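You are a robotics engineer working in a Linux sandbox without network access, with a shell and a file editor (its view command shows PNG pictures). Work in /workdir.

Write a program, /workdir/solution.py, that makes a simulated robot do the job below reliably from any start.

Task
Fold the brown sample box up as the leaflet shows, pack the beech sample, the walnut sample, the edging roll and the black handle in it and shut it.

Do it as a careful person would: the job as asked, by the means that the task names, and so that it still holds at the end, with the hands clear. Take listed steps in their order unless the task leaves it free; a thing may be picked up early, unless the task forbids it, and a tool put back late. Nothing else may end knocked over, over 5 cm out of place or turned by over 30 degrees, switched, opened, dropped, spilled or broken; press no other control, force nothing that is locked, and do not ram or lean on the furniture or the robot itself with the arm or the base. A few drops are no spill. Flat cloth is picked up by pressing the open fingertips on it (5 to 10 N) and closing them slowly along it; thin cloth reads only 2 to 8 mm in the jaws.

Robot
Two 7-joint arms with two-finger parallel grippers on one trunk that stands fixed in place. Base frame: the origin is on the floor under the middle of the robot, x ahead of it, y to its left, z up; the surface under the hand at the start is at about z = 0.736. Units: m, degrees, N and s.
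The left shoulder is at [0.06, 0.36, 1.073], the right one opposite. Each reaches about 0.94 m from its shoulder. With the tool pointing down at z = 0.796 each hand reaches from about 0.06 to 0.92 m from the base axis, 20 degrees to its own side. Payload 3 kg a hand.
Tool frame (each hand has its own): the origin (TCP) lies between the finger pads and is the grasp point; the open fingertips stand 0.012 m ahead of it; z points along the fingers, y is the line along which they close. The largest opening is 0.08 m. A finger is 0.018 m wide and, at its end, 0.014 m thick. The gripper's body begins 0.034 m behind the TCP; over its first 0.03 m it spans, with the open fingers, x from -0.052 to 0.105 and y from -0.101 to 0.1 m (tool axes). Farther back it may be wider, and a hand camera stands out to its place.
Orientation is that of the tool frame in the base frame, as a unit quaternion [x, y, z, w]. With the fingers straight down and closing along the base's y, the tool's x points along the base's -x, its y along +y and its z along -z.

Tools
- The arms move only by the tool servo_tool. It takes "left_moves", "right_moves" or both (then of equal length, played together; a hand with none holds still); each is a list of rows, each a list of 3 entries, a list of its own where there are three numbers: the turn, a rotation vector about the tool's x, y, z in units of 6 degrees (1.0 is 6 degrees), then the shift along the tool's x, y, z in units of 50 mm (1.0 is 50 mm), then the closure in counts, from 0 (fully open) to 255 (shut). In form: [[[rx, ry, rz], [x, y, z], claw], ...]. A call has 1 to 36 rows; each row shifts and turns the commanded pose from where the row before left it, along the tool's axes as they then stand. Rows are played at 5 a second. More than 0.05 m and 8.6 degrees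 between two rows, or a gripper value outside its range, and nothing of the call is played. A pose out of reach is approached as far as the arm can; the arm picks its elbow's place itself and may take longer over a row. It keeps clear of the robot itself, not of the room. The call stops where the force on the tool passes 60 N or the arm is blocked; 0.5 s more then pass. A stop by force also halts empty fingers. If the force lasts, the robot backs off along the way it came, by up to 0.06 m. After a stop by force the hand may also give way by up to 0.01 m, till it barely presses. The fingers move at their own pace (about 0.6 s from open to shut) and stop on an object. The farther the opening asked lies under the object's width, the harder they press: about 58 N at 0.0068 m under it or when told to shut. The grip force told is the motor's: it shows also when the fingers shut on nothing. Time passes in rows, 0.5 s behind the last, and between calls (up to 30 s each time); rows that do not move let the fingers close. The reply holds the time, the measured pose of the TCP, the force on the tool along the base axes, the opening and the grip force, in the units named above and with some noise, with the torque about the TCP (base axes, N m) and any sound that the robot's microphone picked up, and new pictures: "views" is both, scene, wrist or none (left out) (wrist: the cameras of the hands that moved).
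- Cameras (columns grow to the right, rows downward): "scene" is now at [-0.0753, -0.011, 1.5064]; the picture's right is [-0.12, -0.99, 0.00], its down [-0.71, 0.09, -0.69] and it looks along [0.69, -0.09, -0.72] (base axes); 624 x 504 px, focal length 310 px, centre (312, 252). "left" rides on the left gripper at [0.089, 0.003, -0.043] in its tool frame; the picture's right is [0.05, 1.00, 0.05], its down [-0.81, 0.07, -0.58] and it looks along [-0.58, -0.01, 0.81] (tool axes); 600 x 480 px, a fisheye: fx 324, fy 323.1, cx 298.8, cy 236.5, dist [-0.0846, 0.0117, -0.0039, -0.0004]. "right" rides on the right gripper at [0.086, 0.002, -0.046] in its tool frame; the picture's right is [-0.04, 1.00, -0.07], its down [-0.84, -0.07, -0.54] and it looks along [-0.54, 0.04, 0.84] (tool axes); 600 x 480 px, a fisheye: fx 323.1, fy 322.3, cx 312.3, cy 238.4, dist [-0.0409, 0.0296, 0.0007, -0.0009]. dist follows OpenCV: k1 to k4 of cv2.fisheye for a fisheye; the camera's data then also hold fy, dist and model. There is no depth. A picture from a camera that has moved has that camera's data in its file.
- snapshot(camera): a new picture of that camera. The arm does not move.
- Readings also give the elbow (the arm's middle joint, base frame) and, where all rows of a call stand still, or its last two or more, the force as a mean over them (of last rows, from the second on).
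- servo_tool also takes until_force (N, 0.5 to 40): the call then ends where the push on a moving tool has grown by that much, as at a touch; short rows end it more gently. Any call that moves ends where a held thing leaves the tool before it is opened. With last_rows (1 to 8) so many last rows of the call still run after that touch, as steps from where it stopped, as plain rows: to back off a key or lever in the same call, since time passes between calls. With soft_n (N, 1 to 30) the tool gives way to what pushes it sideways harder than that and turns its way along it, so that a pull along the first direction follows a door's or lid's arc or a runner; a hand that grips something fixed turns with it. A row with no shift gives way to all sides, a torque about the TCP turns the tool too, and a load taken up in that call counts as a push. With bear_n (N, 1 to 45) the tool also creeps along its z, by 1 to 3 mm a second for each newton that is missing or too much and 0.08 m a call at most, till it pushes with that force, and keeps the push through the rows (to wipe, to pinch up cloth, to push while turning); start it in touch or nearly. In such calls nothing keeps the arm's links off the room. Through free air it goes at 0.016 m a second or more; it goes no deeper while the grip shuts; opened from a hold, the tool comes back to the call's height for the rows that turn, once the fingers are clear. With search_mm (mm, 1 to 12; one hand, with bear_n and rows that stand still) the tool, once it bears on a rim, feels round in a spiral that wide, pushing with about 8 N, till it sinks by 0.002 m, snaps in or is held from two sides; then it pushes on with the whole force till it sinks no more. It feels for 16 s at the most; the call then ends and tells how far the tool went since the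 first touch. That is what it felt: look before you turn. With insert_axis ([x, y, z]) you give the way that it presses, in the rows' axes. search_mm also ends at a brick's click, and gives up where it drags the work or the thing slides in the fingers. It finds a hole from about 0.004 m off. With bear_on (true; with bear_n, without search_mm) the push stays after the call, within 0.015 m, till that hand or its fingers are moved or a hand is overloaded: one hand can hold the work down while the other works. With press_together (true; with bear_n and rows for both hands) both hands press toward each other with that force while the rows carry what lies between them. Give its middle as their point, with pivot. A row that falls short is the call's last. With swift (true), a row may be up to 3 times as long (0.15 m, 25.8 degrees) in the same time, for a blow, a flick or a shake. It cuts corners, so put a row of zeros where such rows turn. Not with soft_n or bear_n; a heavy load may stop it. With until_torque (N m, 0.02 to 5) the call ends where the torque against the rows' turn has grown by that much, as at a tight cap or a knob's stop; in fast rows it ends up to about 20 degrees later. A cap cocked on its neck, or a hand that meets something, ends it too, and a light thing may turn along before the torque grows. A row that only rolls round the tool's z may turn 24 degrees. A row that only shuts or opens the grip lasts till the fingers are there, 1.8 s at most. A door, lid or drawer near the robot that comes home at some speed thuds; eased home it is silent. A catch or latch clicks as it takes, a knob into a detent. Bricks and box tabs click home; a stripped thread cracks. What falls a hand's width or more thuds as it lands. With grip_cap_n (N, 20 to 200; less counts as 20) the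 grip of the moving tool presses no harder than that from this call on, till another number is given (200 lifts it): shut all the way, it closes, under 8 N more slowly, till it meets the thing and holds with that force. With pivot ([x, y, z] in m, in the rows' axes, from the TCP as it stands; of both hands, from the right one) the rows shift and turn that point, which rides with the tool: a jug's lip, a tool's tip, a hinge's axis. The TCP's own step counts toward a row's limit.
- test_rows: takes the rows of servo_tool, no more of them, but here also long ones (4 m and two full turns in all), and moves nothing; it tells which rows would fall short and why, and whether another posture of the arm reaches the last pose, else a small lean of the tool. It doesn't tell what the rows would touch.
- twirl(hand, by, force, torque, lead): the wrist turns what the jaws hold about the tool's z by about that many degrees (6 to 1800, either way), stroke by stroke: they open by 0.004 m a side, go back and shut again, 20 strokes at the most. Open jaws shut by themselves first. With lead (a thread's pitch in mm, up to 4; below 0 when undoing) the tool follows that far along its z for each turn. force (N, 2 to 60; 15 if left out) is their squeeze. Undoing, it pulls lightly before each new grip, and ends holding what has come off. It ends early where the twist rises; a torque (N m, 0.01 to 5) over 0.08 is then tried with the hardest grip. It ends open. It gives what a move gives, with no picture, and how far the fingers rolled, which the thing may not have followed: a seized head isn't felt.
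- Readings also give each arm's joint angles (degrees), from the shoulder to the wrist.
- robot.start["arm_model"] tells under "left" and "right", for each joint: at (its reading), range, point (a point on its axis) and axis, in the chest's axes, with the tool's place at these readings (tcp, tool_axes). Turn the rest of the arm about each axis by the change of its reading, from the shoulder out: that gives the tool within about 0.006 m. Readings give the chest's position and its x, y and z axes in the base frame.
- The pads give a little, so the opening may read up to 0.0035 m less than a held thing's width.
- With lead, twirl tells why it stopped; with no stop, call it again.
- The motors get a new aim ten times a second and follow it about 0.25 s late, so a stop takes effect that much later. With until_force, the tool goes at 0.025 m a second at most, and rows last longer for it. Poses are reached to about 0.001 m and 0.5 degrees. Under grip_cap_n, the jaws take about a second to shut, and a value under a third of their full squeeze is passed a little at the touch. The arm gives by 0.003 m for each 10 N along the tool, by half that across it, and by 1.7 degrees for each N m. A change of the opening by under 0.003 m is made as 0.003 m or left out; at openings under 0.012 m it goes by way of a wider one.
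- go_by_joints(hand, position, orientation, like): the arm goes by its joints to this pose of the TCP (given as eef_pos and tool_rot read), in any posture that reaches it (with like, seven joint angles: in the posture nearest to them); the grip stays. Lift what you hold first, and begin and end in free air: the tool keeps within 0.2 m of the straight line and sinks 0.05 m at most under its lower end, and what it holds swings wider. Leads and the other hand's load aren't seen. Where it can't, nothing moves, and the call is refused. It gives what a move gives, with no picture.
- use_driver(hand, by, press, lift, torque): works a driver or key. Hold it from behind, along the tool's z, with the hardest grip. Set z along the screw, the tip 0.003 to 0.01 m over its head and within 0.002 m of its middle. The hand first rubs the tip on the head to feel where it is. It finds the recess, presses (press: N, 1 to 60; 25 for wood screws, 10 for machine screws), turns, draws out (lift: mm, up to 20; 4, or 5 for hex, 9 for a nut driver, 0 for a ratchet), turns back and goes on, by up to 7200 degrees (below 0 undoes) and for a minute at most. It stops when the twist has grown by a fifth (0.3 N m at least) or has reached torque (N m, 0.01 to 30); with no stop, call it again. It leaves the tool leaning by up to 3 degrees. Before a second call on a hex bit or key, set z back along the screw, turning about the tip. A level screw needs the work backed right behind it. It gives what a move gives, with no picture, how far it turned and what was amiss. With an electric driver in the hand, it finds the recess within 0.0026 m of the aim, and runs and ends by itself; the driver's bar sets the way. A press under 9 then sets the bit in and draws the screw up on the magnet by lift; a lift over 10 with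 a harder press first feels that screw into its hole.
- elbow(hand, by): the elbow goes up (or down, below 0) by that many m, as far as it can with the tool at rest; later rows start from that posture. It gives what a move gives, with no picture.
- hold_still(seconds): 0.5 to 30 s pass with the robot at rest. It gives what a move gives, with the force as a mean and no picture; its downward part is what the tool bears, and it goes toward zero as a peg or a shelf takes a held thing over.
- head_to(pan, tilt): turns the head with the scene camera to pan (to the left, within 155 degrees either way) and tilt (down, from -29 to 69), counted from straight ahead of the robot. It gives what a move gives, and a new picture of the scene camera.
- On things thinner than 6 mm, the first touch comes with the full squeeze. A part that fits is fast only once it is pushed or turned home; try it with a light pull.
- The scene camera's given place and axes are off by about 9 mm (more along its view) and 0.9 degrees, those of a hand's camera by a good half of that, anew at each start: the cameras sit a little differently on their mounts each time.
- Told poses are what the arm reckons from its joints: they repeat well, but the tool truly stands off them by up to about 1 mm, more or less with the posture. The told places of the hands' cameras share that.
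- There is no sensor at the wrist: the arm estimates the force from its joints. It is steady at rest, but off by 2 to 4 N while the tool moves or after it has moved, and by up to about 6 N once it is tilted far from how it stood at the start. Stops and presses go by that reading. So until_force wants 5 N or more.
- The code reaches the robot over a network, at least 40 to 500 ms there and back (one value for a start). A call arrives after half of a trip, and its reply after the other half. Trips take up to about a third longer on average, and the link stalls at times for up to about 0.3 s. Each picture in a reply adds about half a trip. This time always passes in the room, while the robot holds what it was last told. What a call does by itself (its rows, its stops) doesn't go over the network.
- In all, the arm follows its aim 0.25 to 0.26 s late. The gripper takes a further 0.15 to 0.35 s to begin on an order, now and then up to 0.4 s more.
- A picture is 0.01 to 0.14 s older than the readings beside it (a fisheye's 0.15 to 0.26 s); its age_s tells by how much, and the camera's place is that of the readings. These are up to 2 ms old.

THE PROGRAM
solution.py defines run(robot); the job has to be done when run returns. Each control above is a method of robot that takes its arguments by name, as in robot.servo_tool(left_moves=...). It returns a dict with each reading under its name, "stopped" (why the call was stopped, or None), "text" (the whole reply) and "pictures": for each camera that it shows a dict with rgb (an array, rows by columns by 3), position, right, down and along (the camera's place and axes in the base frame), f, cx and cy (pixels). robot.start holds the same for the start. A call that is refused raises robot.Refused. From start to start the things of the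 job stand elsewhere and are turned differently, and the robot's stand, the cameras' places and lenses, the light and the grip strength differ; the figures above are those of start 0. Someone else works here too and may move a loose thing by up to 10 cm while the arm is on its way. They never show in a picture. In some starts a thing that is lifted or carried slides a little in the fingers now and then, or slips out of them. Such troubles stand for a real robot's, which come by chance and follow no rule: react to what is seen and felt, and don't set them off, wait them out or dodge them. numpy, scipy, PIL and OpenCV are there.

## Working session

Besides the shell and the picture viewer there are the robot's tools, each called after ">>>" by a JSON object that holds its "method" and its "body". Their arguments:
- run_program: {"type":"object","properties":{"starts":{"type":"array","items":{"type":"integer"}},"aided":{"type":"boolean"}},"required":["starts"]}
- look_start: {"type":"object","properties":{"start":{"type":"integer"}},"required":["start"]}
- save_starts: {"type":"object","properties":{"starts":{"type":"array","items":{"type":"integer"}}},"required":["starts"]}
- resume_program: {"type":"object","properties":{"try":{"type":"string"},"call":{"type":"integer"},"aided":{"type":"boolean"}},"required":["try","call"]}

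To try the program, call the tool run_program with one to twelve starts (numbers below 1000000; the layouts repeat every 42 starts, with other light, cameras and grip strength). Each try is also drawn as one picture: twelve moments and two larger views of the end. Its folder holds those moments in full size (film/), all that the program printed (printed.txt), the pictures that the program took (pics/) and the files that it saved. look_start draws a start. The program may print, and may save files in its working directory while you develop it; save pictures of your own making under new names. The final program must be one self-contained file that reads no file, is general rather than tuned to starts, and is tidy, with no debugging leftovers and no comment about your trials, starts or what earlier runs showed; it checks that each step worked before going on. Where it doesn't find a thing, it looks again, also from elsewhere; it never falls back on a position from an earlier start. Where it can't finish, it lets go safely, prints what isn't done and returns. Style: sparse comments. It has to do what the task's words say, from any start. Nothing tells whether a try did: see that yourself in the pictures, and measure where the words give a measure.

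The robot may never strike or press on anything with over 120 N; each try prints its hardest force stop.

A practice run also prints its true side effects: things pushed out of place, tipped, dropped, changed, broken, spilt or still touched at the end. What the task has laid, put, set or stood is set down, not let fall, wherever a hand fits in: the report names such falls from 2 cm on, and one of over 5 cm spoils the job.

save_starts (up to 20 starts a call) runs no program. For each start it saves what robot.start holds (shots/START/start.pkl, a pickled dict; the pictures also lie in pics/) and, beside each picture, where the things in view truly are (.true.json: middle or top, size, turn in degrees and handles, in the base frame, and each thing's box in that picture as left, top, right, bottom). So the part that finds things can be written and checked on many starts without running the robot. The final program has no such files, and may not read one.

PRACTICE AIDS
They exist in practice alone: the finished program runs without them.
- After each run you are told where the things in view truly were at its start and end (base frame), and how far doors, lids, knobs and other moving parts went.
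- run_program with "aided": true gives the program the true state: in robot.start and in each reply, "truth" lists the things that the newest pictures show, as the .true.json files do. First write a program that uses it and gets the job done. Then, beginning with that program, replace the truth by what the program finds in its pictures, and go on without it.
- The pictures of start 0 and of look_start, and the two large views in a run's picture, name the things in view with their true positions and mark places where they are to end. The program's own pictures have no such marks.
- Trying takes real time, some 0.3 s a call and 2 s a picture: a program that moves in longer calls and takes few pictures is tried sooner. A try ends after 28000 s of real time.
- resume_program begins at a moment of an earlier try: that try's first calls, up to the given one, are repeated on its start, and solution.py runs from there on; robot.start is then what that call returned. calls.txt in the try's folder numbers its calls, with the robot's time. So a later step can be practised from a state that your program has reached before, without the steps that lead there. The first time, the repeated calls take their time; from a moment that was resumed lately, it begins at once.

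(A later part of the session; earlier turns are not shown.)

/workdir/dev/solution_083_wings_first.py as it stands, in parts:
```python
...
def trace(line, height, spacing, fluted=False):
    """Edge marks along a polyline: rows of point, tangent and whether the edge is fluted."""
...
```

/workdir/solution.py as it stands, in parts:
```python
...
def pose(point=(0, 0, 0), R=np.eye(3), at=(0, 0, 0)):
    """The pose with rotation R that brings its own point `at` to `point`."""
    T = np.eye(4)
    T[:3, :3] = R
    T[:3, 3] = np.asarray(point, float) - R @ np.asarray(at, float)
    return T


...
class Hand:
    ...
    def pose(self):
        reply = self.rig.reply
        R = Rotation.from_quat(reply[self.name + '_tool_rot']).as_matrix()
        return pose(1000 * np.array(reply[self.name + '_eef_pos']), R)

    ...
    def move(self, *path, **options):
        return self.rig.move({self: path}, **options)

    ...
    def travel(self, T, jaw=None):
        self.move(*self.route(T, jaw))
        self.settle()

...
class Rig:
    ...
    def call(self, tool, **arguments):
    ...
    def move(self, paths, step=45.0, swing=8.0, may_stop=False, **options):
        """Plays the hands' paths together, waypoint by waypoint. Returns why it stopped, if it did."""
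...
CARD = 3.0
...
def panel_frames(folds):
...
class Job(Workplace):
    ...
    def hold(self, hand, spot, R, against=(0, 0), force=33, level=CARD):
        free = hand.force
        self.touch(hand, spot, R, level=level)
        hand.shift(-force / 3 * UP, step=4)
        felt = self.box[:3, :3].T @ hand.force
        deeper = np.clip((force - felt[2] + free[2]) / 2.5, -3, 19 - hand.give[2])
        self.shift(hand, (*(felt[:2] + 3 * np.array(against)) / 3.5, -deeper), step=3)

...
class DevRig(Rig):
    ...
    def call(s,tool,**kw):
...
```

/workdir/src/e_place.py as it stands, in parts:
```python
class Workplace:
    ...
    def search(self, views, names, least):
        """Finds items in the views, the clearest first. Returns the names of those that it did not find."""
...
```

```bash
cd /workdir; cat src/e_place.py src/z_dev.py
```

```text
class Workplace:
    """What is known of the box and the things round it, and the ways of finding it out."""

    def __init__(self, robot):
        self.rig = Rig(robot)
        self.left, self.right = self.rig.left, self.rig.right
        self.hands = {1: self.left, -1: self.right}
        self.box = pose((0, 0, 736))
        self.folds = dict.fromkeys(PANELS, 0.0)
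        self.stand, self.items = None, {}

    @property
    def yaw(self):
        return wrap(heading(self.box), 60)

    def on_bench(self, x, y, yaw):
        return pose((x, y, self.box[2, 3]), rz(yaw))

    def at(self, point, R, jaw=None, tip=TIP):
        return self.box @ pose(point, R, tip), jaw

    def shift(self, hand, by, **options):
        hand.shift(self.box[:3, :3] @ np.array(by, float), **options)

    def height(self, hand, tip=TIP):
        return apply(hand.pose, tip)[2] - self.box[2, 3]

    def rise(self, hand, height=130):
        if self.height(hand) < height - 2:
            hand.shift(UP * (height + self.box[2, 3] - apply(hand.aim, TIP)[2]))

    def rest(self, *hands):
        for hand in hands:
            self.rise(hand)
        self.rig.move({hand: hand.route(pose((440, 560 * hand.side, self.box[2, 3] + 260), down(180)), 80)
                       for hand in hands})

    def require(self, holds, problem):
        if not holds:
            raise Failed(problem)

    def touch(self, hand, spot, R, jaw=60, level=CARD):
        """Sets the fingertips on the card at a known level, which also tells the bench's height."""
        tip = (9 if R[2, 0] < -0.05 else 0, 0, 12)
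        heights = (55, 9) if self.height(hand) > level + 20 else (9,)
        hand.move(*[self.at((*spot, level + height), R, jaw, tip) for height in heights])
        hand.move(self.at((*spot, level - 3), R, jaw, tip), step=1.5)
        for _ in range(3):
            if hand.give[2] > 1.8:
                break
            hand.shift(-3 * UP, step=1.5)
        self.require(hand.give[2] > 1.8, 'the fingers did not meet the card')
        if level == CARD:
            self.box = pose(UP * (self.height(hand, tip) - CARD)) @ self.box

    def view(self, hand=None):
        camera, hidden = hand.name if hand else 'scene', []
        self.rig.wait(0.5)
        picture = self.rig.call('snapshot', camera=camera)['pictures'][camera]
        for other in (self.left, self.right):
            blocks = finger_blocks(other.gap) + ([] if other is hand else BODY + BRACKET)
            hidden += [apply(other.pose, shell(*np.add(block, (-4, 4)), spacing=30)) for block in blocks]
        return View(picture, hand.mount if hand else np.eye(4), hidden)

    def hover(self, hand, point, azimuth, height=190):
        """A view from as nearly above the point as the arm comes with ease."""
        shoulder = apply(self.rig.chest, 1000 * hand.model['point'][0])[:2]
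        way = np.minimum(point[:2], 700) - shoulder
        x, y = shoulder + way * min(1, 720 / np.linalg.norm(way))
        hand.travel(pose((x, y, self.box[2, 3] + height), down(azimuth), TIP), 80)
        return self.view(hand)

    def marks(self, view, names=PANELS, folds=None):
        return box_marks(folds or self.folds, apply(inverse(self.box), view.eye), names)

    def measure_fold(self, view, name, angles=range(0, 125, 2)):
        def support(angle):
            marks = self.marks(view, [name] if name[0] == 'side' else carried_by(name), {**self.folds, name: angle})
            seen = agreement(view, moved(self.box, marks))
            return seen.sum() / (len(seen) + 4) - 1e-4 * abs(angle - self.folds[name])

        angle = max(angles, key=support)
        self.require(support(angle) > 0.17, 'a fold cannot be made out')
        self.folds[name] = angle
        return angle

    def look(self, hand, *changed):
        """Finds the box by the panels that have not changed, then the fold angles of those that have."""
        view = self.view(hand)
        loose = [('side', s) for s in (1, -1) if self.folds['side', s] > 45 > self.folds['front']]
        moving = [name for parent in (*changed, *loose) for name in carried_by(parent)]
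        marks = self.marks(view, [name for name in PANELS if name not in moving])
        box, score = locate(view, marks, self.box, 18, 6, (-3, 0, 3), 4.0, trust=0.01)
        if score < 0.55:
            far, far_score = locate(view, marks, self.box, 120, 10, np.arange(-30, 31, 5), 5.0)
            if far_score > score + 0.15:
                box, score = far, far_score
        self.require(score > 0.35, 'the box is not where it should be')
        self.box = box
        for name in changed:
            self.measure_fold(view, name, range(-40 if name[0] == 'ear' else 0, 125, 2))
        return view

    def find_box(self):
        """Finds the box roughly with the head's camera."""
        for pan, tilt in ((3, 48), (20, 52), (-14, 44)):
            self.rig.call('head_to', pan=pan, tilt=tilt)
            view = self.view()
            marks = box_marks(self.folds, 1000 * UP)
            box, score = locate(view, marks[marks[:, 6] == 0], self.on_bench(600, 120, 0), 300, 15,
                                np.arange(0, 360, 6), 3.0)
            if score > 0.4:
                self.box = box
                return view
        raise Failed('the box was not found')

    def find_stand(self, scene, views):
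        rough, _ = locate(scene, STAND_MARKS, self.on_bench(850, 150, 0), 300, 12, np.arange(-16, 17, 4), 2.0)
        view = max(views, key=lambda view: len(agreement(view, moved(rough, STAND_MARKS))))
        foot, score = locate(view, STAND_MARKS, rough, 48, 6, (-3, 0, 3), 3.0)
        self.require(score > 0.5, "the leaflet's stand was not found")
        self.stand = Block(foot @ pose(R=ry(27), at=(-100, 0, 0)), (200, 420, 297))

    def search(self, views, names, least):
        """Finds items in the views, the clearest first. Returns the names of those that it did not find."""
        plan, missing = Plan(views, self.box[2, 3]), list(names)
        spots = shell((450, 800), (-300, 150), (0, 1))
        beside_box = np.any(np.abs(apply(inverse(self.box), spots)[:, :2] - (0, 70)) > (140, 260), axis=1)
        colours = self.right.card_colour, plan.colour_at(spots[beside_box])

        def vacant(place):
            known = [item for name, item in self.items.items() if name not in missing]
            return clearance([place + 8 * UP], [self.stand] + known) > 4

        while missing:
            fits = {name: search_item(views, plan, name, *colours, vacant) for name in missing}
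            name = max(fits, key=lambda name: fits[name][1])
            if fits[name][1] < least:
                break
            self.items[name] = fits[name][0]
            missing.remove(name)
        return missing

    def find_items(self, names, views=()):
        right, views = self.right, list(views)
        self.rest(self.left)
        self.rise(right)
        over_box = [(apply(self.box, (0, y, 0)), azimuth) for y, azimuth in ((10, 280), (-120, 200), (-60, 330))]
        further = [((660, -380), 215), ((640, -200), 270), ((420, -180), 300)]
        for spots, least in (([] if views else SURVEY_SPOTS, 0.45), (over_box, 0.42), (further, 0.33)):
            views += [self.hover(right, spot, azimuth, 200) for spot, azimuth in spots]
            names = self.search(views, names, least)
            if not names:
                return
        raise Failed(f'the {names[0]} was not found')

    def sees_item(self, hand, name):
        """Whether an item lies about where it should. The nearer its fit, the fainter it may be."""
        expected = self.items[name]
        item, score = fit_item(self.view(hand), name, expected.frame, hand.card_colour, 15, 30)
        seen = score > min(0.42, 0.22 + 0.018 * np.linalg.norm(item.place - expected.place))
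        if seen:
            self.items[name] = item
        return seen

    def find_item(self, hand, name):
        if not self.sees_item(hand, name):
            self.find_items([name])

    def survey(self):
        left, right = self.left, self.right
        self.rest(left, right)
        scene = self.find_box()
        views = {left: [self.hover(left, apply(self.box, (0, y, 0)), azimuth)
                        for y, azimuth in ((160, 185), (-40, 185), (20, 35))]}
        self.box = max((locate(view, FLAT_MARKS, self.box @ flip, 45, 7.5, (-4, 0, 4), 4.0)
                        for view, flip in product(views[left], (pose(), pose((0, 140, 0), rz(180))))),
                       key=lambda found: found[1])[0]
        R = down(120 - self.yaw)
        left.travel(*self.at((0, 30, 45), R, 60))
        self.require(not left.lower(*self.at((0, 30, -35), R)), 'the fingers did not meet the card')
        self.box = pose(UP * (self.height(left) - CARD)) @ self.box
        self.touch(left, (0, 30), R)
        self.rest(left)
        spots = [(apply(self.box, (0, 120, 0)), 325), (apply(self.box, (0, -40, 0)), 215)] + SURVEY_SPOTS
        views[right] = [self.hover(right, spot, azimuth, 200) for spot, azimuth in spots]
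        self.box, score = calibrate(views, self.box)
        self.require(score > 0.6, 'the cameras do not agree on the blank')
        for hand, own in views.items():
            hand.mount = own[0].mount
            hand.card_colour = Plan(own, self.box[2, 3]).colour_at(apply(self.box, shell((-70, 70), (-70, 70), (0, 1))))
        self.find_stand(scene, views[left] + views[right])
        self.find_items(ITEMS, views[right])


# ---------------------------------------------------------------- development only
import os, pickle, time, glob, traceback, sys
from scipy.spatial import cKDTree
sys.path.insert(0,'/workdir'); sys.path.insert(0,'/workdir/dev')
from lib import true_pose
np.set_printoptions(precision=1,suppress=True,linewidth=200)
LOG=['log.txt']
def log(*a):
    with open(LOG[0],'a') as f: print(*a,file=f)
TN={'right side':('side',1),'left side':('side',-1),'right front ear':('ear',1,-1),'left front ear':('ear',-1,-1),'right back ear':('ear',1,1),'left back ear':('ear',-1,1),'front wall':'front','wall top':'top','inner wall':'inner','back wall':'back','lid':'lid','right lid wing':('wing',1),'left lid wing':('wing',-1),'lid flap':'flap'}
def short(k): return k if isinstance(k,str) else k[0]+''.join('+' if v>0 else '-' for v in k[1:])
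def true_item(t,z):
    s=1000*np.array(t['size']); s=(s[1],s[2],s[0]) if 'handle' in t['name'] else (s[1],s[0],s[2])
    return Block(pose((*(1000*np.array(t['centre'][:2])),z),rz(t['yaw']+90)),s)
def stand_block(x,y,yaw,z): return Block(pose((x,y,z),rz(yaw)@ry(27),(-100,0,0)),(200,420,297))
def true_stand(t,z):
    yaw=t['yaw']+90; c,s=cs(yaw); return stand_block(1000*t['centre'][0]-96*c,1000*t['centre'][1]-96*s,yaw,z)
def arm_balls(h,q):
    T,P,A=h.forward(q); f=A[4]*np.sign(A[4]@(P[4]-P[3])); z=T[:3,2]
    side=A[5]*np.sign(A[5]@np.cross(P[6]-P[5],z))*-h.side
    seg=lambda a,b,r:np.c_[np.linspace(a,b,6),np.full(6,r)]
    G=apply(T,gripper_points(h.jaw))[::3]
    return np.r_[seg(P[3]-A[3]*60,P[3]+A[3]*60,60),seg(P[4]-f*310,P[4]-f*210,60),seg(P[4]-f*200+side*60,P[4]+side*85,35),seg(P[5]-side*10,P[5]+side*70,50),seg(P[6]-z*150,P[6]-z*20,47)]
NARROW=np.concatenate([shell(*b) for b in BODY[:3]+BRACKET])
def gpts(j): return np.concatenate([NARROW]+[shell(*b) for b in finger_blocks(j)])
class DevRig(Rig):
    def __init__(s,robot):
        super().__init__(robot); s.n=0; s.T={}; s.seen={}; s.old={}; s.worst={}; s.note(robot.start); s.job=None; s.trace=[]
    def note(s,rep):
        for t in rep.get('truth') or []: s.T[t['name']]=t; s.seen[t['name']]=s.n
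        if rep.get('truth'): s.trep=rep
    def true_folds(s): return {v:s.T['brown sample box '+k]['now'] for k,v in TN.items() if s.seen.get('brown sample box '+k)==s.n}
    def call(s,tool,**kw):
        s.n+=1; rep=super().call(tool,**kw); s.note(rep)
        for l in rep['text'].split('\n'):
            if 'out of reach' in l and 'short by' in l: log('  !',s.n,l[:10],l[58:170])
            if 'heard' in l and 'click, click' not in l: log('  !',s.n,l[:100])
        if rep.get('stopped') and s.n>20: log('  !',s.n,'STOP',rep['stopped'][11:70].replace('the force on the tool changed by as muc','touch'))
        if s.job:
            j=s.job; R=j.box[:3,:3].T; out='%d %s %s t%.0f'%(s.n,[f.name for f in traceback.extract_stack() if f.name not in('call','move','shift','grip','wait','<lambda>')][-1],tool[:5],s.reply['time_s'])
            def ch(k,v,tol):
                if k in s.old and np.max(np.abs(np.array(v)-s.old[k]))<tol: return False
                s.old[k]=np.array(v); return True
            out+=''.join(' %s=%.0f'%(short(k),v) for k,v in s.true_folds().items() if ch(k,v,1.5))
            if s.seen.get('brown sample box')==s.n:
                t=s.T['brown sample box']; v=[*apply(inverse(j.box),1000*np.array(t['centre'])),wrap(t['yaw']-j.yaw),t['tilt']]
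                if ch('box',v,1.5): out+=' box %.0f %.0f %.0f y%.0f t%.0f'%tuple(v)
            for h in (s.left,s.right):
                if ch(h.name+'e',R@h.give,1.2): out+=' %s:e %.1f %.1f %.1f'%(h.name[0],*(R@h.give))
                if ch(h.name+'F',R@h.force,4): out+=' %s:F %.0f %.0f %.0f'%(h.name[0],*(R@h.force))
                if ch(h.name+'g',h.gap,0.4) and abs(h.gap-h.jaw)>1.8: out+=' %s:g%.1f'%(h.name[0],h.gap)
            with open(LOG[0].replace('log','trace'),'a') as f: print(out,file=f)
            a,b=arm_balls(s.left,s.left.joints),arm_balls(s.right,s.right.joints)
            s.low('arms',(np.linalg.norm(a[:,None,:3]-b[None,:,:3],axis=2)-a[:,3:]-b[:,3]).min())
            for h in (s.left,s.right): s.low('elbow',(h.forward(h.joints)[1][3][2]-j.box[2,3])/5); s.low('q5',-abs(h.joints[4]))
        return rep
    def low(s,k,v):
        if v<s.worst.get(k,(1e9,))[0]: s.worst[k]=(round(float(v)),s.n)
    def move(s,paths,**kw):
        if s.job:
            cur={h:(h.aim,h.jaw) for h in (s.left,s.right)}
            for i in range(max(map(len,paths.values()))):
                new=dict(cur)
                for h,p in paths.items(): w=p[min(i,len(p)-1)]; new[h]=(w[0],cur[h][1] if w[1] is None else w[1])
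                n=1+int(max(np.linalg.norm(new[h][0][:3,3]-cur[h][0][:3,3])+2*np.linalg.norm(turn_vector((inverse(new[h][0])@cur[h][0])[:3,:3])) for h in cur)/40)
                for t in np.linspace(0,1,n+1)[1:]:
                    G=[apply(blend(cur[h][0],new[h][0],t),gpts(new[h][1])[::2]) for h in cur]
                    if np.linalg.norm(G[0].mean(0)-G[1].mean(0))<300: s.low('grips',cKDTree(G[0]).query(G[1],distance_upper_bound=40)[0].min().clip(0,99))
                    for g in G:
                        s.low('body',g[:len(NARROW)//2,2].min()-s.job.box[2,3])
                        if s.job.stand: s.low('stand',s.job.stand.distance(g))
                        if s.job.items and 'pack' not in s.job.stage and 'room' not in s.job.stage and 'shut' not in s.job.stage: s.low('items',clearance(g,s.job.items.values()))
                cur=new
        return super().move(paths,**kw)
RealRig=Rig; Rig=DevRig
class DevJob(Job):
    stage=''; res=[]; panels=()
    def view(s,hand=None):
        v=super().view(hand); rig=s.rig; kind=[f.name for f in traceback.extract_stack() if f.name not in('view','<listcomp>','<lambda>')][-1]
        pic=dict(v.lens,rgb=cv2.imencode('.png',v.lens['rgb'])[1]); os.makedirs('looks',exist_ok=True); s.truth=rig.trep['truth'] if rig.seen and max(rig.seen.values())==rig.n else None
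        pickle.dump(dict(kind=kind,stage=s.stage,hand=hand and hand.name,pic=pic,panels=s.panels,card=hand and hand.card_colour,mount=v.mount,poses={h.name:(h.pose,h.gap) for h in (s.left,s.right)},box=s.box,folds=dict(s.folds),items={k:(b.frame,b.size) for k,b in s.items.items()},truth=s.truth,T=rig.T),open('looks/%03d.pkl'%rig.n,'wb'))
        return v
    def box_err(s):
        x=s.truth and true_pose(dict(truth=s.truth))
        if x is None: return np.zeros(3)
        d=inverse(s.on_bench(1000*x[0],1000*x[1],x[2]))@s.box; return np.array([*d[:2,3],heading(d)])
    def look(s,hand,*panels):
        old=s.box; s.panels=panels; r=super().look(hand,*panels); e=s.box_err(); d=inverse(old)@s.box; f=s.rig.true_folds()
        if np.hypot(*d[:2,3])>8 or abs(heading(d))>3: log('  ',s.rig.n,'box moved',d[:2,3],round(heading(d),1))
        if np.hypot(*e[:2])>3.5 or abs(e[2])>1.3: log('  !',s.rig.n,'look err',e)
        if HELP and s.truth:
            s.folds.update({k:f[k] for k in panels if k in f})
            if np.hypot(*e[:2])>4: s.box=s.box@inverse(pose((*e[:2],0),rz(e[2])))
        return r
    def measure_fold(s,v,k,*a):
        r=super().measure_fold(v,k,*a); f=s.rig.true_folds()
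        if abs(r-f.get(k,r))>5 or k=='lid' or r<35: s.res+=['%s=%.0f'%(short(k),r)+('/%.0f'%f[k] if k in f else '')]
        return r
    def survey(s):
        super().survey(); t=s.rig.T.get('brown sample box')
        s.res=(['z %.1f'%(s.box[2,3]-1000*t['foot_top_z'][0]),s.box_err()] if t else [])
    def item_err(s,name,tag):
        if name not in s.rig.T: return
        t=true_item(s.rig.T[name],s.box[2,3]); e=inverse(t.frame)@s.items[name].frame; a=0 if 'sample' not in name else wrap(heading(e),0,180)
        if np.hypot(*e[:2,3])>(6 if tag=='see' else 12) or abs(a)>8: log('  !',s.rig.n,tag,name,'err',e[:2,3],round(a))
    def sees_item(s,hand,name):
        s.panels=name; r=super().sees_item(hand,name)
        if not r: log('  !',s.rig.n,name,'not seen')
        s.item_err(name,'see'); return r
    def search(s,views,names,least):
        m=super().search(views,names,least)
        if m: log('  !',s.rig.n,'missing',m)
        for n in names:
            if n not in m: s.item_err(n,'search')
        return m
    def lever(s,hand,name,spot,width,squeeze):
        if squeeze>4: log('  !',s.rig.n,'second lever',name)
        super().lever(hand,name,spot,width,squeeze)
    def lock_front(s):
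        n=s.rig.n; r=super().lock_front(); f=s.rig.true_folds(); s.res+=['lock %d top=%s ff%s'%(s.rig.n-n,f.get('top'),s.rig.reply['right_finger_force'])]; return r
    def release(s,hand,T):
        n=s.rig.n; super().release(hand,T)
        if s.rig.n-n>4: log('  !',n,'clung',s.rig.n-n)
    def is_shut(s,hand):
        r=super().is_shut(hand); f=s.rig.true_folds(); s.res+=['shut %s %.0f'%(r,f.get('lid',0)+f.get('back',0))]; return r
    def stand_back(s):
        log('  FAILED',s.rig.n,sys.exc_info()[1])
        for c in ('scene','left','right'): s.rig.call('snapshot',camera=c)
        if not RETRY: raise RuntimeError('stop')
        super().stand_back()
HELP=False; RETRY=True
def run(robot,cls=None,until=None):
    job=(cls or DEVJOB)(robot); rig=job.rig; rig.job=job; first=0; t0=time.time(); st=robot.start
    key=lambda r:np.r_[r['left_eef_pos'],r['right_eef_pos'],r['time_s']/1000]
    if st['time_s']>1:
        d,f=min(((pickle.load(open(f,'rb')),f) for f in glob.glob('/workdir/runs/*/ck_*.pkl')),key=lambda x:np.linalg.norm(x[0]['key']-key(st)))
        log('resumed',f); first=d['step']; rig.n=d['n']; rig.T=d['T']; rig.clicks=d['clicks']
        job.__dict__.update(d['job']); job.items={k:Block(*v) for k,v in d['items'].items()}; job.stand=Block(*d['stand'])
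        for h in (job.left,job.right): h.aim,h.jaw,h.mount,h.card_colour=d[h.name]
    for i,(name,step) in enumerate(job.steps()):
        if i<first: continue
        if i>(until or UNTIL): break
        job.stage=name; job.res=[]; rig.worst={}; err=None
        try: err=job.attempt(step)
        except RuntimeError as e: err=e
        except Failed as e: err=e
        except Exception: err=traceback.format_exc()
        lim=dict(arms=25,grips=8,body=10,stand=8,items=6,elbow=50,q5=-130)
        log(i,name[-14:],'c%d t%.0f'%(rig.n+1,rig.reply['time_s']),*job.res,*['%s%s'%(k,v) for k,v in rig.worst.items() if v[0]<lim[k]])
        if err:
            log('FAILED',err)
            for c in ('scene','left','right'): rig.call('snapshot',camera=c)
            break
        rig.wait(0.5)
        if LOG[0]=='log.txt': pickle.dump(dict(key=key(rig.reply),step=i+1,n=rig.n,T=rig.T,clicks=rig.clicks,job={k:v for k,v in job.__dict__.items() if k not in('rig','left','right','hands','items','stand','bench_views')},items={k:(v.frame,v.size) for k,v in job.items.items()},stand=(job.stand.frame,job.stand.size),**{h.name:(h.aim,h.jaw,h.mount,h.card_colour) for h in (job.left,job.right)}),open('ck_%d.pkl'%i,'wb'))
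    log('real %.0f'%(time.time()-t0))
DEVJOB=DevJob; UNTIL=99
```

```bash
cd /workdir; sed -n 308,326p src/f_job.py; ls runs | tail -12; cat runs/098_*309*/log.txt | head -60; dev/t 98_309 505 552 200
```

```text
        left.move(self.astride(-83, 130, 0, 10, 80))
        self.look(left)
        self.rest(left)
        self.let_go(right)

    def straddle(self, s, angle, jaw, radius, aside=0, **folds):
        """The jaws either side of a wing folded to `angle`, their tips at `radius` from its crease."""
        lid = self.box @ panel_frames({**self.folds, **folds})['lid']
        crease = lid @ pose((s * WING_X, WING_Y, CARD / 2), ry(s * (90 - angle)))
        return crease @ pose((s * aside, 0, radius), down(90, 20), TIP), jaw

    def look_at_lid(self, hand, *changed):
        self.rise(hand, 230)
        hand.travel(*self.at((90 * hand.side, 170, 230), down(90 - 90 * hand.side), 80))
        self.look(hand, 'back', *changed)

    def steady(self, hand, y, lean=0):
        hand.travel(*self.at((70 * hand.side, -20, 130), down(90), 80))
        self.look(hand)
096_start190
097_start190
098_start300
098_start301
098_start302
098_start303
098_start304
098_start305
098_start306
098_start307
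098_start308
098_start309
0 ing the things c43 t87 z 0.6 [ 0.1 -0.8 -0. ]
1 making room c67 t148
2 ding the sides c100 t226
3 ding the sides c144 t327
4 lding the ears c167 t378
5 lding the ears c190 t427
6 lding the ears c213 t479
7 lding the ears c235 t529
8 the front wall c294 t646 lock 25 top=90.4 ff23.8 grips(7, 268)
  ! 323 right hand  row 7 (row 7: joint 5, 6 at its end (1 is at the shoulder); short by 0.01 m and 4.0 degrees)
  FAILED 323 a hand fell short of its aim
  ! 327 right hand  row 2 (row 2: joint 5, 6 at its end (1 is at the shoulder); short by 0.011 m and 1.0 degrees)
  ! 329 right hand  row 1 (row 1: joint 5, 6 at its end (1 is at the shoulder); short by 0.04 m and 5.0 degrees)
   339 box moved [ 2.5 -8.9] 1.3
9  the back wall c379 t839 q5(-163, 328)
10  the lid wings c440 t978 wing-=14/11
11  the lid wings c501 t1109 wing+=0/0
12 g the lid flap c549 t1211 back=34/36 flap=54/59
  ! 564 STOP row 3 (right hand): touch
   571 box moved [  5.3 -30. ] -0.2
  ! 573 see beech sample err [ 8.5 -4.7] -10
  FAILED 573 the beech sample does not lie clear inside the box
  ! 602 look err [ 0.  -3.6  0.5]
  ! 607 beech sample not seen
  ! 607 see beech sample err [-23.7  -2.5] -10
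  ! 621 search beech sample err [ 6.5 -9.8] -19
  FAILED 621 the beech sample cannot be reached
  FAILED 634 the beech sample could not be set aside
  FAILED 647 the beech sample could not be set aside
  FAILED 660 the beech sample could not be set aside
13 e beech sample c669 t1421
FAILED the beech sample could not be set aside
real 1347
506 pinch
507 lower
508 pinch
509 pinch r:g2.9
510 carry box -7 127 3 y-92 t1
511 let_go box -1 1 1 y0 t0
512 rise
513 travel
516 travel r:e -1.2 0.6 0.8
519 travel box 1 -0 1 y0 t0
520 settle go_by t1147
521 lid_laid_down r:e 0.2 0.6 -0.4
522 lid_laid_down back=34 box 2 14 45 y0 t33
523 touch
524 touch r:e 0.3 -0.1 3.1
525 hold l:e -0.8 1.0 -0.2 r:e 0.7 0.3 13.8 r:F -6 -6 23
526 hold r:e 2.5 1.2 17.8 r:F -6 -5 29
527 travel
528 settle go_by t1164
529 lever
530 lever l:e 0.3 0.6 1.6
531 lever l:e -0.0 -0.4 0.2
532 lever l:e 0.0 1.4 0.6 l:F -1 5 5
533 lever l:e -0.0 4.3 0.6 l:F -1 11 5
534 lever flap=44 l:e 0.3 3.1 2.0
535 lever flap=21 l:e -0.2 -0.1 0.4 l:F 1 -1 3
536 fold_over flap=89 box 2 16 46 y0 t34 l:e 0.6 1.9 0.5 l:F -0 4 4
537 fold_over flap=102
538 fold_over hold_ t1194
539 fold_over flap=59 l:e 0.3 -0.5 0.1
540 fold_over l:F 2 0 0
543 fold_flap
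544 rise
545 rest
546 lid_laid_down r:e -0.2 -0.5 0.2 r:F 0 2 1
547 lid_laid_down
548 lid_laid_down
549 run hold_ t1212
550 rest
551 travel back=36 box 4 -31 1 y0 t0
552 settle go_by t1220
```

```bash
cd /workdir; cat dev/build; cat dev/r; for s in 300 301 302 303 304 305 306 307 308; do echo == $s; grep -A3 -E "^(11|12) " runs/098_start$s/log.txt | cut -c1-150; done; dev/t 98_309 400 445 200
```

```text
#!/bin/bash
# build [extra python line]
cd /workdir; cat src/[a-y]_*.py src/z_dev.py > solution.py; echo "$1" >> solution.py; python3 -c "import ast;ast.parse(open('solution.py').read())"
#!/bin/bash
for d in $(ls -d /workdir/runs/*/ | tail -$1); do echo "== $(basename $d)"; grep -v 'held thing\|^real' $d/log.txt | sed -E 's/ (flap|wing.|lid)=[0-9]\/-?[0-9]\b//g; s/ q5\(-13[0-9], [0-9]+\)//; s/ back=3[0-9]\/3[0-9]//g' | grep -vE '^[0-9]+ .* c[0-9]+ t[0-9]+$|^0 .* z ' | cut -c1-170; done
== 300
11  the lid wings c455 t827 wing+=0/0
  ! 469 look err [-3.2 -1.7  0.3]
12 g the lid flap c503 t913 back=32/33 flap=54/60
  ! 508 beech sample not seen
  ! 508 see beech sample err [-37.6 -70.7] 2
  ! 537 STOP row 4 (right hand): touch
== 301
11  the lid wings c428 t837 wing+=2/0
12 g the lid flap c476 t927 back=32/33
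   499 box moved [ -5.1 -13.8] -0.7
  FAILED 501 the beech sample does not lie clear inside the box
13 e beech sample c540 t1025
== 302
11  the lid wings c498 t878 wing+=2/0
12 g the lid flap c547 t962 back=32/33
   569 box moved [ -6.  -10.8] 0.4
  FAILED 571 the beech sample does not lie clear inside the box
13 e beech sample c610 t1049
== 303
11  the lid wings c545 t1097 wing+=0/1
12 g the lid flap c591 t1192 flap=54/59
   613 box moved [ 4.5 -9. ] 1.1
13 e beech sample c616 t1229
14  walnut sample c642 t1270
== 304
11  the lid wings c456 t870 wing+=4/1
12 g the lid flap c504 t957 back=32/34
  ! 519 STOP row 5 (right hand): touch
   527 box moved [ -5.3 -10.8] -3.2
  FAILED 529 the beech sample does not lie clear inside the box
== 305
11  the lid wings c474 t936 wing+=0/0
12 g the lid flap c521 t1031 back=42/36 flap=54/60
13 e beech sample c546 t1072
14  walnut sample c570 t1110
15 he edging roll c595 t1150
== 306
11  the lid wings c483 t943 wing+=0/0
12 g the lid flap c532 t1035 back=32/34 flap=54/60
   555 box moved [-1.5 -8.3] -0.9
13 e beech sample c558 t1076
14  walnut sample c582 t1111
== 307
11  the lid wings c474 t949 wing+=0/0
12 g the lid flap c522 t1046
13 e beech sample c548 t1087
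14  walnut sample c572 t1124
15 he edging roll c596 t1163
== 308
11  the lid wings c499 t905 wing+=0/0
12 g the lid flap c549 t995 flap=54/60
13 e beech sample c575 t1034
14  walnut sample c599 t1067
15 he edging roll c623 t1102
400 follow wing-=49
401 follow wing-=59
402 follow lid=0 wing-=71
403 raise_wing hold_ t892
404 follow wing-=53 r:e -0.2 -0.2 0.5 r:F -2 -1 0
405 follow wing-=40
406 follow l:F 2 -1 5
407 raise_wing
408 let_go box -1 1 1 y-0 t0 l:F 1 1 1
409 rise
410 leave
411 rest
412 rise
413 travel
416 travel box 1 0 1 y-1 t0
417 settle go_by t920
418 lid_laid_down
419 lid_laid_down back=34 box 0 14 45 y-1 t33
420 touch
421 touch l:e 1.4 -0.2 2.2 l:F 1 0 8
422 hold box 0 14 47 y-1 t34 l:e 1.3 -0.3 12.8 l:F 3 8 38
423 hold l:e 1.4 -2.3 11.6 l:F 2 2 32
424 travel
427 fold_over wing-=123 r:e -7.1 -0.3 7.7 r:F -2 -1 5
428 fold_over wing-=139 r:e -0.6 -0.5 2.2
429 fold_over wing-=154
430 fold_over hold_ t958
431 fold_over wing-=91 r:e 0.6 0.4 0.2 r:F 0 -0 0
432 fold_over
435 rise
436 rest r:e 0.9 -1.5 -0.4
437 lid_laid_down l:e 1.5 -0.4 0.2 l:F 0 -0 3
438 lid_laid_down back=36 box 1 0 2 y-1 t0
439 lid_laid_down
440 run hold_ t979
441 rest
442 rise
443 travel
```

```bash
cd /workdir; dev/build "RETRY=False; UNTIL=12"; cat >> solution.py <<'EOF'
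class X(DevJob):
    @contextmanager
    def lid_laid_down(self, holder, spot, R, against):
        back = self.folds['back']
        def snap(): self.rig.call('snapshot',camera='scene')
        def on_lid(angle, off=0):
            lid = self.box @ panel_frames({**self.folds, 'back': angle})['lid']
            return lid @ pose((*spot, CARD + off), R, (9, 0, 12)), 60

        holder.travel(*on_lid(back, 90))
        holder.move(on_lid(back, 12), step=20); snap()
        holder.move(*map(on_lid, np.linspace(back, 4, 8)), step=8)
        self.folds['back'] = 0
        try:
            self.hold(holder, spot, R, against)
            yield
        finally:
            self.folds['back'] = back
        snap()
        holder.move(on_lid(0), step=4); snap()
        for a in np.linspace(4, back, 4): holder.move(on_lid(a), step=8); snap()
        for o in (15,30,60,90): holder.move(on_lid(back, o)); snap()
DEVJOB=X
EOF
```

```text
(no output)
```

>>> {"method": "resume_program", "body": {"try": "098_start309", "call": 501, "aided": true}}

```text
start 309: the program ran to its end; ended at 1228 s after 65 calls; force stops 0; side effects: none; picture: runs/099_start309/film.png
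truly, at the start (base frame, m): brown sample box middle [0.558, 0.191, 0.742], turned -29.0 degrees; beech sample middle [0.653, -0.187, 0.749], turned -7.0 degrees; brown sample box inside top [0.558, 0.192, 0.743], turned -29.0 degrees; walnut sample middle [0.643, -0.276, 0.749], turned 162.0 degrees; edging roll middle [0.685, -0.089, 0.749], turned -175.0 degrees; black handle middle [0.718, -0.299, 0.746], turned -28.0 degrees; brown sample box right side middle [0.655, 0.137, 0.742], turned to 0.0 degrees (shut 90.0, open 0.0); brown sample box right back ear middle [0.706, 0.229, 0.742], turned to 0.0 degrees (shut 90.0, open 0.0); brown sample box back wall middle [0.609, 0.284, 0.742], turned to -0.0 degrees (shut 90.0, open 0.0); brown sample box right front ear middle [0.602, 0.043, 0.742], turned to -0.0 degrees (shut 90.0, open 0.0); brown sample box right lid wing middle [0.748, 0.326, 0.742], turned to 0.0 degrees (shut 90.0, open 0.0); brown sample box front wall middle [0.506, 0.098, 0.742], turned to -0.0 degrees (shut 90.0, open 0.0); leaflet middle [0.921, 0.149, 0.873], turned -102.0 degrees; brown sample box lid middle [0.658, 0.372, 0.742], turned to 0.0 degrees (shut 90.0, open 0.0); brown sample box wall top middle [0.492, 0.073, 0.742], turned to -0.0 degrees (shut 90.0, open 0.0); brown sample box left side middle [0.46, 0.245, 0.742], turned to 0.0 degrees (shut 90.0, open 0.0)
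truly, at the end (base frame, m): brown sample box middle [0.548, 0.081, 0.785], turned 10.0 degrees; beech sample middle [0.653, -0.187, 0.749], turned -7.0 degrees; brown sample box inside top [0.547, 0.083, 0.785], turned 10.0 degrees; walnut sample middle [0.643, -0.276, 0.749], turned 162.0 degrees; edging roll middle [0.721, -0.095, 0.749], turned 118.0 degrees; black handle middle [0.718, -0.299, 0.746], turned -28.0 degrees; brown sample box right back ear middle [0.592, 0.169, 0.764], turned to 90.4 degrees (shut 90.0, open 0.0); brown sample box left back ear middle [0.476, 0.15, 0.763], turned to 87.3 degrees (shut 90.0, open 0.0); brown sample box wall top middle [0.555, 0.041, 0.868], turned to 90.4 degrees (shut 90.0, open 0.0); brown sample box back wall middle [0.532, 0.174, 0.742], turned to 31.9 degrees (shut 90.0, open 0.0); brown sample box right side middle [0.63, 0.109, 0.806], turned to 91.1 degrees (shut 90.0, open 0.0); brown sample box left side middle [0.461, 0.079, 0.806], turned to 91.2 degrees (shut 90.0, open 0.0); brown sample box front wall middle [0.557, 0.025, 0.849], turned to 89.4 degrees (shut 90.0, open 0.0); brown sample box lid middle [0.514, 0.274, 0.742], turned to -0.2 degrees (shut 90.0, open 0.0); brown sample box right lid wing middle [0.594, 0.291, 0.761], turned to 90.7 degrees (shut 90.0, open 0.0); brown sample box left lid wing middle [0.434, 0.263, 0.761], turned to 91.7 degrees (shut 90.0, open 0.0)
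truly, parts that move: brown sample box right side turns from 90 (shut) to 0 (open) degrees: 0 at the start, 0 to 154.9 on the way, 91.1 at the end; brown sample box right back ear turns from 90 (shut) to 0 (open) degrees: 0 at the start, -59.3 to 154 on the way, 90.4 at the end; brown sample box back wall turns from 90 (shut) to 0 (open) degrees: -0 at the start, -1.4 to 39.8 on the way, 31.9 at the end; brown sample box right front ear turns from 90 (shut) to 0 (open) degrees: -0 at the start, -59.3 to 148.8 on the way, 89.6 at the end; brown sample box right lid wing turns from 90 (shut) to 0 (open) degrees: 0 at the start, 0 to 153 on the way, 90.7 at the end; brown sample box front wall turns from 90 (shut) to 0 (open) degrees: -0 at the start, -0 to 90.9 on the way, 89.4 at the end; brown sample box lid turns from 90 (shut) to 0 (open) degrees: 0 at the start, -2 to 11.7 on the way, -0.2 at the end; brown sample box wall top turns from 90 (shut) to 0 (open) degrees: -0 at the start, -0 to 98.1 on the way, 90.4 at the end
```

```bash
cd /workdir; dev/t 99_309 520 570 200 | grep -v "lever\|fold_over"; ls runs/099_start309/pics | tail -14; cat dev/mont.py
```

```text
520 settle go_by t1147
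521 lid_laid_down
522 snap snaps t1148
523 lid_laid_down box 0 11 42 y1 t30
524 touch r:e -0.5 0.3 -0.7
525 touch box 0 12 44 y1 t32 r:e -0.0 0.2 3.4 r:F -2 -1 4
526 hold l:e -0.8 0.4 -0.2 r:e 0.5 0.7 14.0 r:F -8 -6 23
527 hold r:e 2.9 1.6 18.4 r:F -3 -4 28
528 travel
529 settle go_by t1164
545 fold_flap
546 rest
547 snap snaps t1205
548 lid_laid_down box 1 13 44 y1 t32 l:e 1.5 -0.4 -0.1 r:e -0.1 0.3 -0.2 r:F 0 2 1
549 snap snaps t1208
550 lid_laid_down
551 snap snaps t1210
552 lid_laid_down
553 snap snaps t1212
554 lid_laid_down
555 snap snaps t1215
556 lid_laid_down
557 snap snaps t1217
558 lid_laid_down r:e -0.6 0.7 -1.6
559 snap snaps t1219
560 lid_laid_down r:e -0.3 0.1 0.2
561 snap snaps t1221
562 lid_laid_down
563 snap snaps t1223
564 lid_laid_down
565 snap snaps t1226
566 run hold_ t1228
610_scene.json
610_scene.png
612_scene.json
612_scene.png
614_scene.json
614_scene.png
616_scene.json
616_scene.png
618_scene.json
618_scene.png
620_scene.json
620_scene.png
622_scene.json
622_scene.png
import sys,glob
from PIL import Image
fs=sorted(glob.glob('/workdir/runs/0%s/pics/*_%s.png'%(sys.argv[1].replace('_','_start'),sys.argv[2])))[int(sys.argv[3]):int(sys.argv[4]) or None]
box=eval(sys.argv[5]) if len(sys.argv)>5 else (0,0,600,480); w,h=box[2]-box[0],box[3]-box[1]; n=min(len(fs),1600//w)
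W=Image.new('RGB',(w*n,h*((len(fs)+n-1)//n)))
for i,f in enumerate(fs): W.paste(Image.open(f).crop(box),(w*(i%n),h*(i//n)))
W.save('/workdir/dev/a.png'); print([f[-14:] for f in fs])
```

```bash
cd /workdir; python3 - <<'EOF'
import glob
from PIL import Image
fs=sorted(glob.glob('/workdir/runs/099_start309/pics/*_scene.png'))
fs=[fs[i] for i in (-11,-10,-5,-1)]
W=Image.new('RGB',(1200,1000))
for i,f in enumerate(fs): W.paste(Image.open(f).crop((130,130,370,330)).resize((600,500),Image.LANCZOS),(600*(i%2),500*(i//2)))
W.save('dev/a.png')
EOF
```

```text
(no output)
```

View /workdir/dev/a.png

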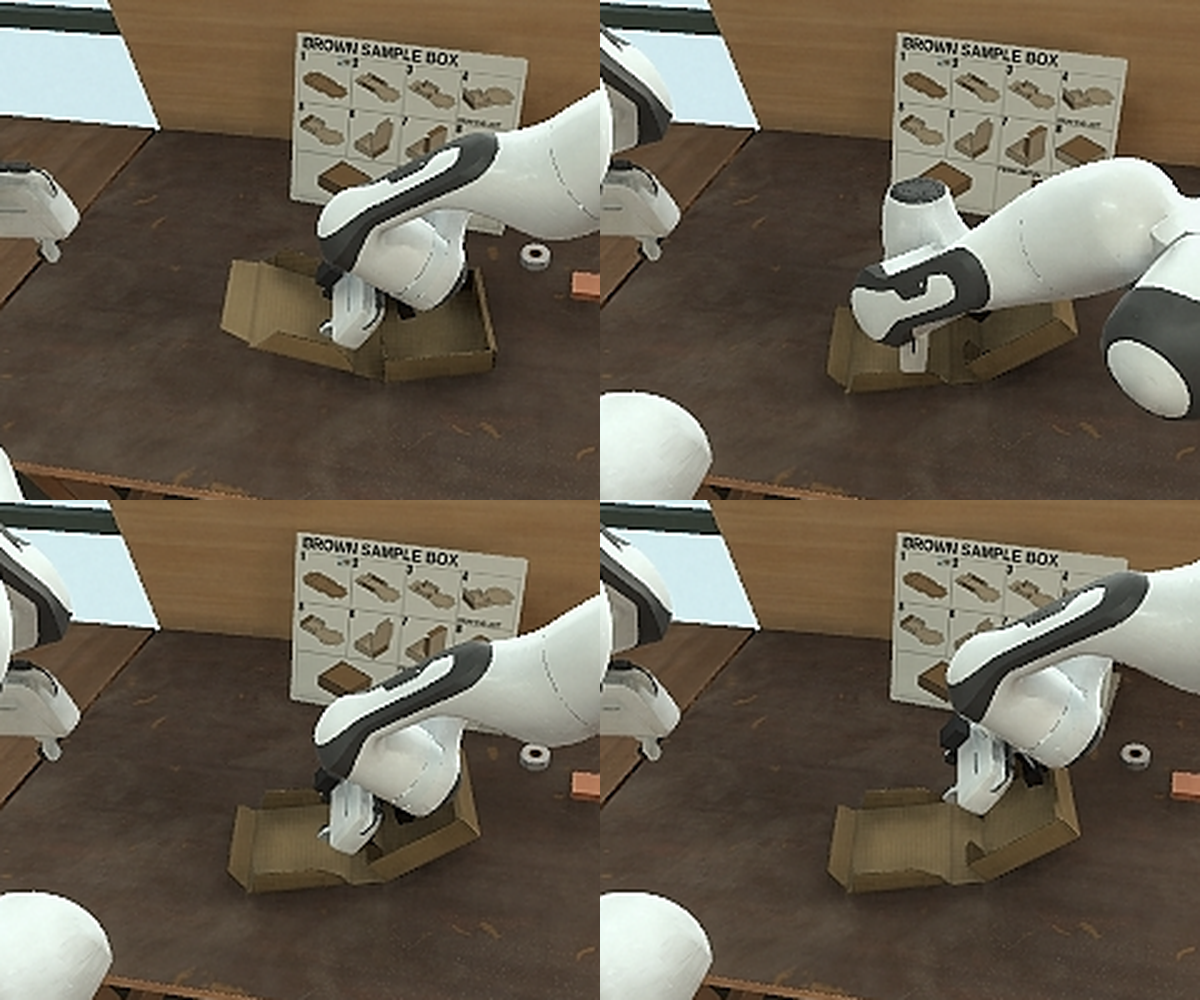

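```bash
cd /workdir; for s in 300 301 302 303 304 305 306 307 308 309; do echo == $s; python3 - $s <<'EOF'
import sys,re
L=open('/workdir/runs/098_start%s/trace.txt'%sys.argv[1]).read().splitlines()
out=[];tipped=False
for l in L:
    m=re.search(r'box (\S+) (\S+) (\S+) y(\S+) t(\d+)',l)
    if m and int(l.split()[0])>330:
        t=int(m.group(5))
        if t>20 and not tipped: tipped=True; out.append('[t%d'%t)
        elif t<=20 and tipped: tipped=t>2; out.append('%s %s (%s %s) t%d]'%(l.split()[0],l.split()[1][:8],m.group(1),m.group(2),t))
print(*out)
EOF
done
```

```text
== 300
[t33 392 lid_laid (-1 -1) t0] [t33 453 lid_laid (-0 -3) t7] 454 lid_laid (-1 -4) t0] [t32 505 travel (5 -44) t0]
== 301
[t34 365 lid_laid (2 1) t0] [t34 426 lid_laid (0 0) t0] [t29 478 travel (-1 -15) t0]
== 302
[t34 434 lid_laid (2 1) t0] [t34 496 lid_laid (0 -0) t0] [t32 549 travel (-3 -13) t0]
== 303
[t34 480 lid_laid (1 -1) t0] [t33 543 lid_laid (-2 -4) t0] [t33 591 run (4 -9) t0]
== 304
[t34 391 lid_laid (-1 2) t0] [t34 454 lid_laid (1 1) t0] [t32 506 travel (-1 -13) t0]
== 305
[t34 411 lid_laid (0 0) t0] [t33 472 lid_laid (1 -2) t0] [t34 519 lid_laid (3 2) t0]
== 306
[t34 420 lid_laid (1 -0) t0] [t34 481 lid_laid (1 1) t0] [t32 534 travel (-1 -8) t0]
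== 307
[t34 410 lid_laid (1 -0) t0] [t34 472 lid_laid (0 -2) t0] [t34 522 run (0 -3) t0]
== 308
[t34 437 lid_laid (0 0) t0] [t34 497 lid_laid (0 -1) t0] [t32 549 run (0 -3) t0]
== 309
[t33 438 lid_laid (1 0) t0] [t33 499 lid_laid (0 -0) t0] [t33 551 travel (4 -31) t0]
```

```bash
cd /workdir; cat dev/v20.py; dev/t 98_309 316 330 200;  dev/t 98_303 358 368 200; grep -h "^9 " runs/098_*/log.txt; sed -n 322,324p runs/098_start309/calls.txt | cut -c1-300; ls runs/098_start309
```

```text
import sys; sys.path.insert(0,'/workdir/dev')
from v15 import *
s=open('/workdir/src/z_dev.py').read(); exec(s[s.index('def arm_balls'):s.index('NARROW=')])
np.set_printoptions(precision=0,suppress=True,linewidth=200)
class R: start=pickle.load(open('/workdir/shots/0/start.pkl','rb'))
j=Job(R); j.box=j.on_bench(*WINGS_PLACE); j.folds['back']=40
def dist(P):
    a,b=[arm_balls(h,h.posture(T)) for h,T in P.items()]
    return round((np.linalg.norm(a[:,None,:3]-b[None,:,:3],axis=2)-a[:,3:]-b[:,3]).min())
def lid_dist(h,T,**f):
    fr=panel_frames({**j.folds,**f}); a=arm_balls(h,h.posture(T)); o={}
    for n in carried_by('lid'):
        c=np.array([(*p,0) for p in PANELS[n][3]]); c=np.concatenate([np.linspace(p,q,8) for p,q in zip(c,np.roll(c,1,0))]); P=apply(j.box@fr[n],c)
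        o[n]=round((np.linalg.norm(a[:,None,:3]-P,axis=2)-a[:,3:]).min())
    return list(o.values())
if __name__=='__main__':
  print('met',dist({j.left:j.at((0,-79,52),down(90))[0],j.right:j.at((-95,84,230),down(170))[0]}))
  for s in (-1,1):
    for y in (-30,-50):
        H=j.at((-s*SIDE_X,y,30),down(90))[0]
        print(s,y,[dist({j.hands[-s]:H,j.hands[s]:j.straddle(('wing',s),a,8,r)[0]}) for a,r in ((35,110),(75,22),(112,22))],dist({j.hands[-s]:H,j.hands[s]:j.at((90*s,190,230),down(90-90*s))[0]}))
  for y,roll in ((-50,0),(-58,0)):
    for lid in (0,5,14): print(y,lid,lid_dist(j.right,j.at((-SIDE_X,y,33),down(90))[0],back=90,lid=lid))
316 lower
317 pinch
318 pinch l:g2.9
319 fold_back box 0 -1 50 y-0 t0
320 travel
321 fold_back
322 fold_back side+=92 lid=7 wing-=2 box -2 -1 4 y-0 t2 l:e -1.0 0.5 2.6 l:F 3 1 8
323 fold_back lid=12 r:e 0.7 160.0 -38.2
324 stand_back snaps t705 r:e 0.0 0.0 0.0
325 stand_back snaps t705
326 stand_back snaps t705 back=24
327 stand_back r:e 30.8 1.0 -19.7
328 rise back=27 r:e -0.3 0.2 -0.1
329 rest lid=10 r:e 507.5 -135.8 -116.5
330 settle go_by t715 back=30 lid=-1 wing-=12 box -1 -1 6 y-0 t2 r:e -0.2 0.6 0.0
358 pinch box -1 -0 1 y-0 t0 l:g51.9
359 lower
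360 pinch
361 pinch box 1 -0 1 y-0 t0 l:g3.0
362 fold_back box 0 -0 48 y-0 t0
363 travel
364 fold_back
365 fold_back side+=92 lid=7 box 0 1 4 y-0 t2 l:e -0.2 0.2 3.2 l:F 1 -0 7
366 fold_back lid=12 wing-=3 r:e 0.8 160.2 -38.2
367 stand_back snaps t712 r:e 0.0 0.0 0.0
368 stand_back snaps t712
9  the back wall c334 t602 q5(-140, 322)
9  the back wall c306 t596 q5(-141, 294)
9  the back wall c377 t659 q5(-137, 365)
9  the back wall c422 t839 q5(-162, 372)
9  the back wall c332 t633 q5(-138, 320)
9  the back wall c354 t692 q5(-138, 342)
9  the back wall c361 t702 q5(-139, 349)
9  the back wall c353 t702 q5(-138, 341)
9  the back wall c378 t678 q5(-140, 366)
9  the back wall c379 t839 q5(-163, 328)
322 702.7 s servo_tool
323 705.2 s servo_tool
324 705.6 s snapshot
calls.txt
ck_0.pkl
ck_1.pkl
ck_10.pkl
ck_11.pkl
ck_12.pkl
ck_2.pkl
ck_3.pkl
ck_4.pkl
ck_5.pkl
ck_6.pkl
ck_7.pkl
ck_8.pkl
ck_9.pkl
film
film.png
log.txt
looks
pics
printed.txt
solution.py
trace.txt
```

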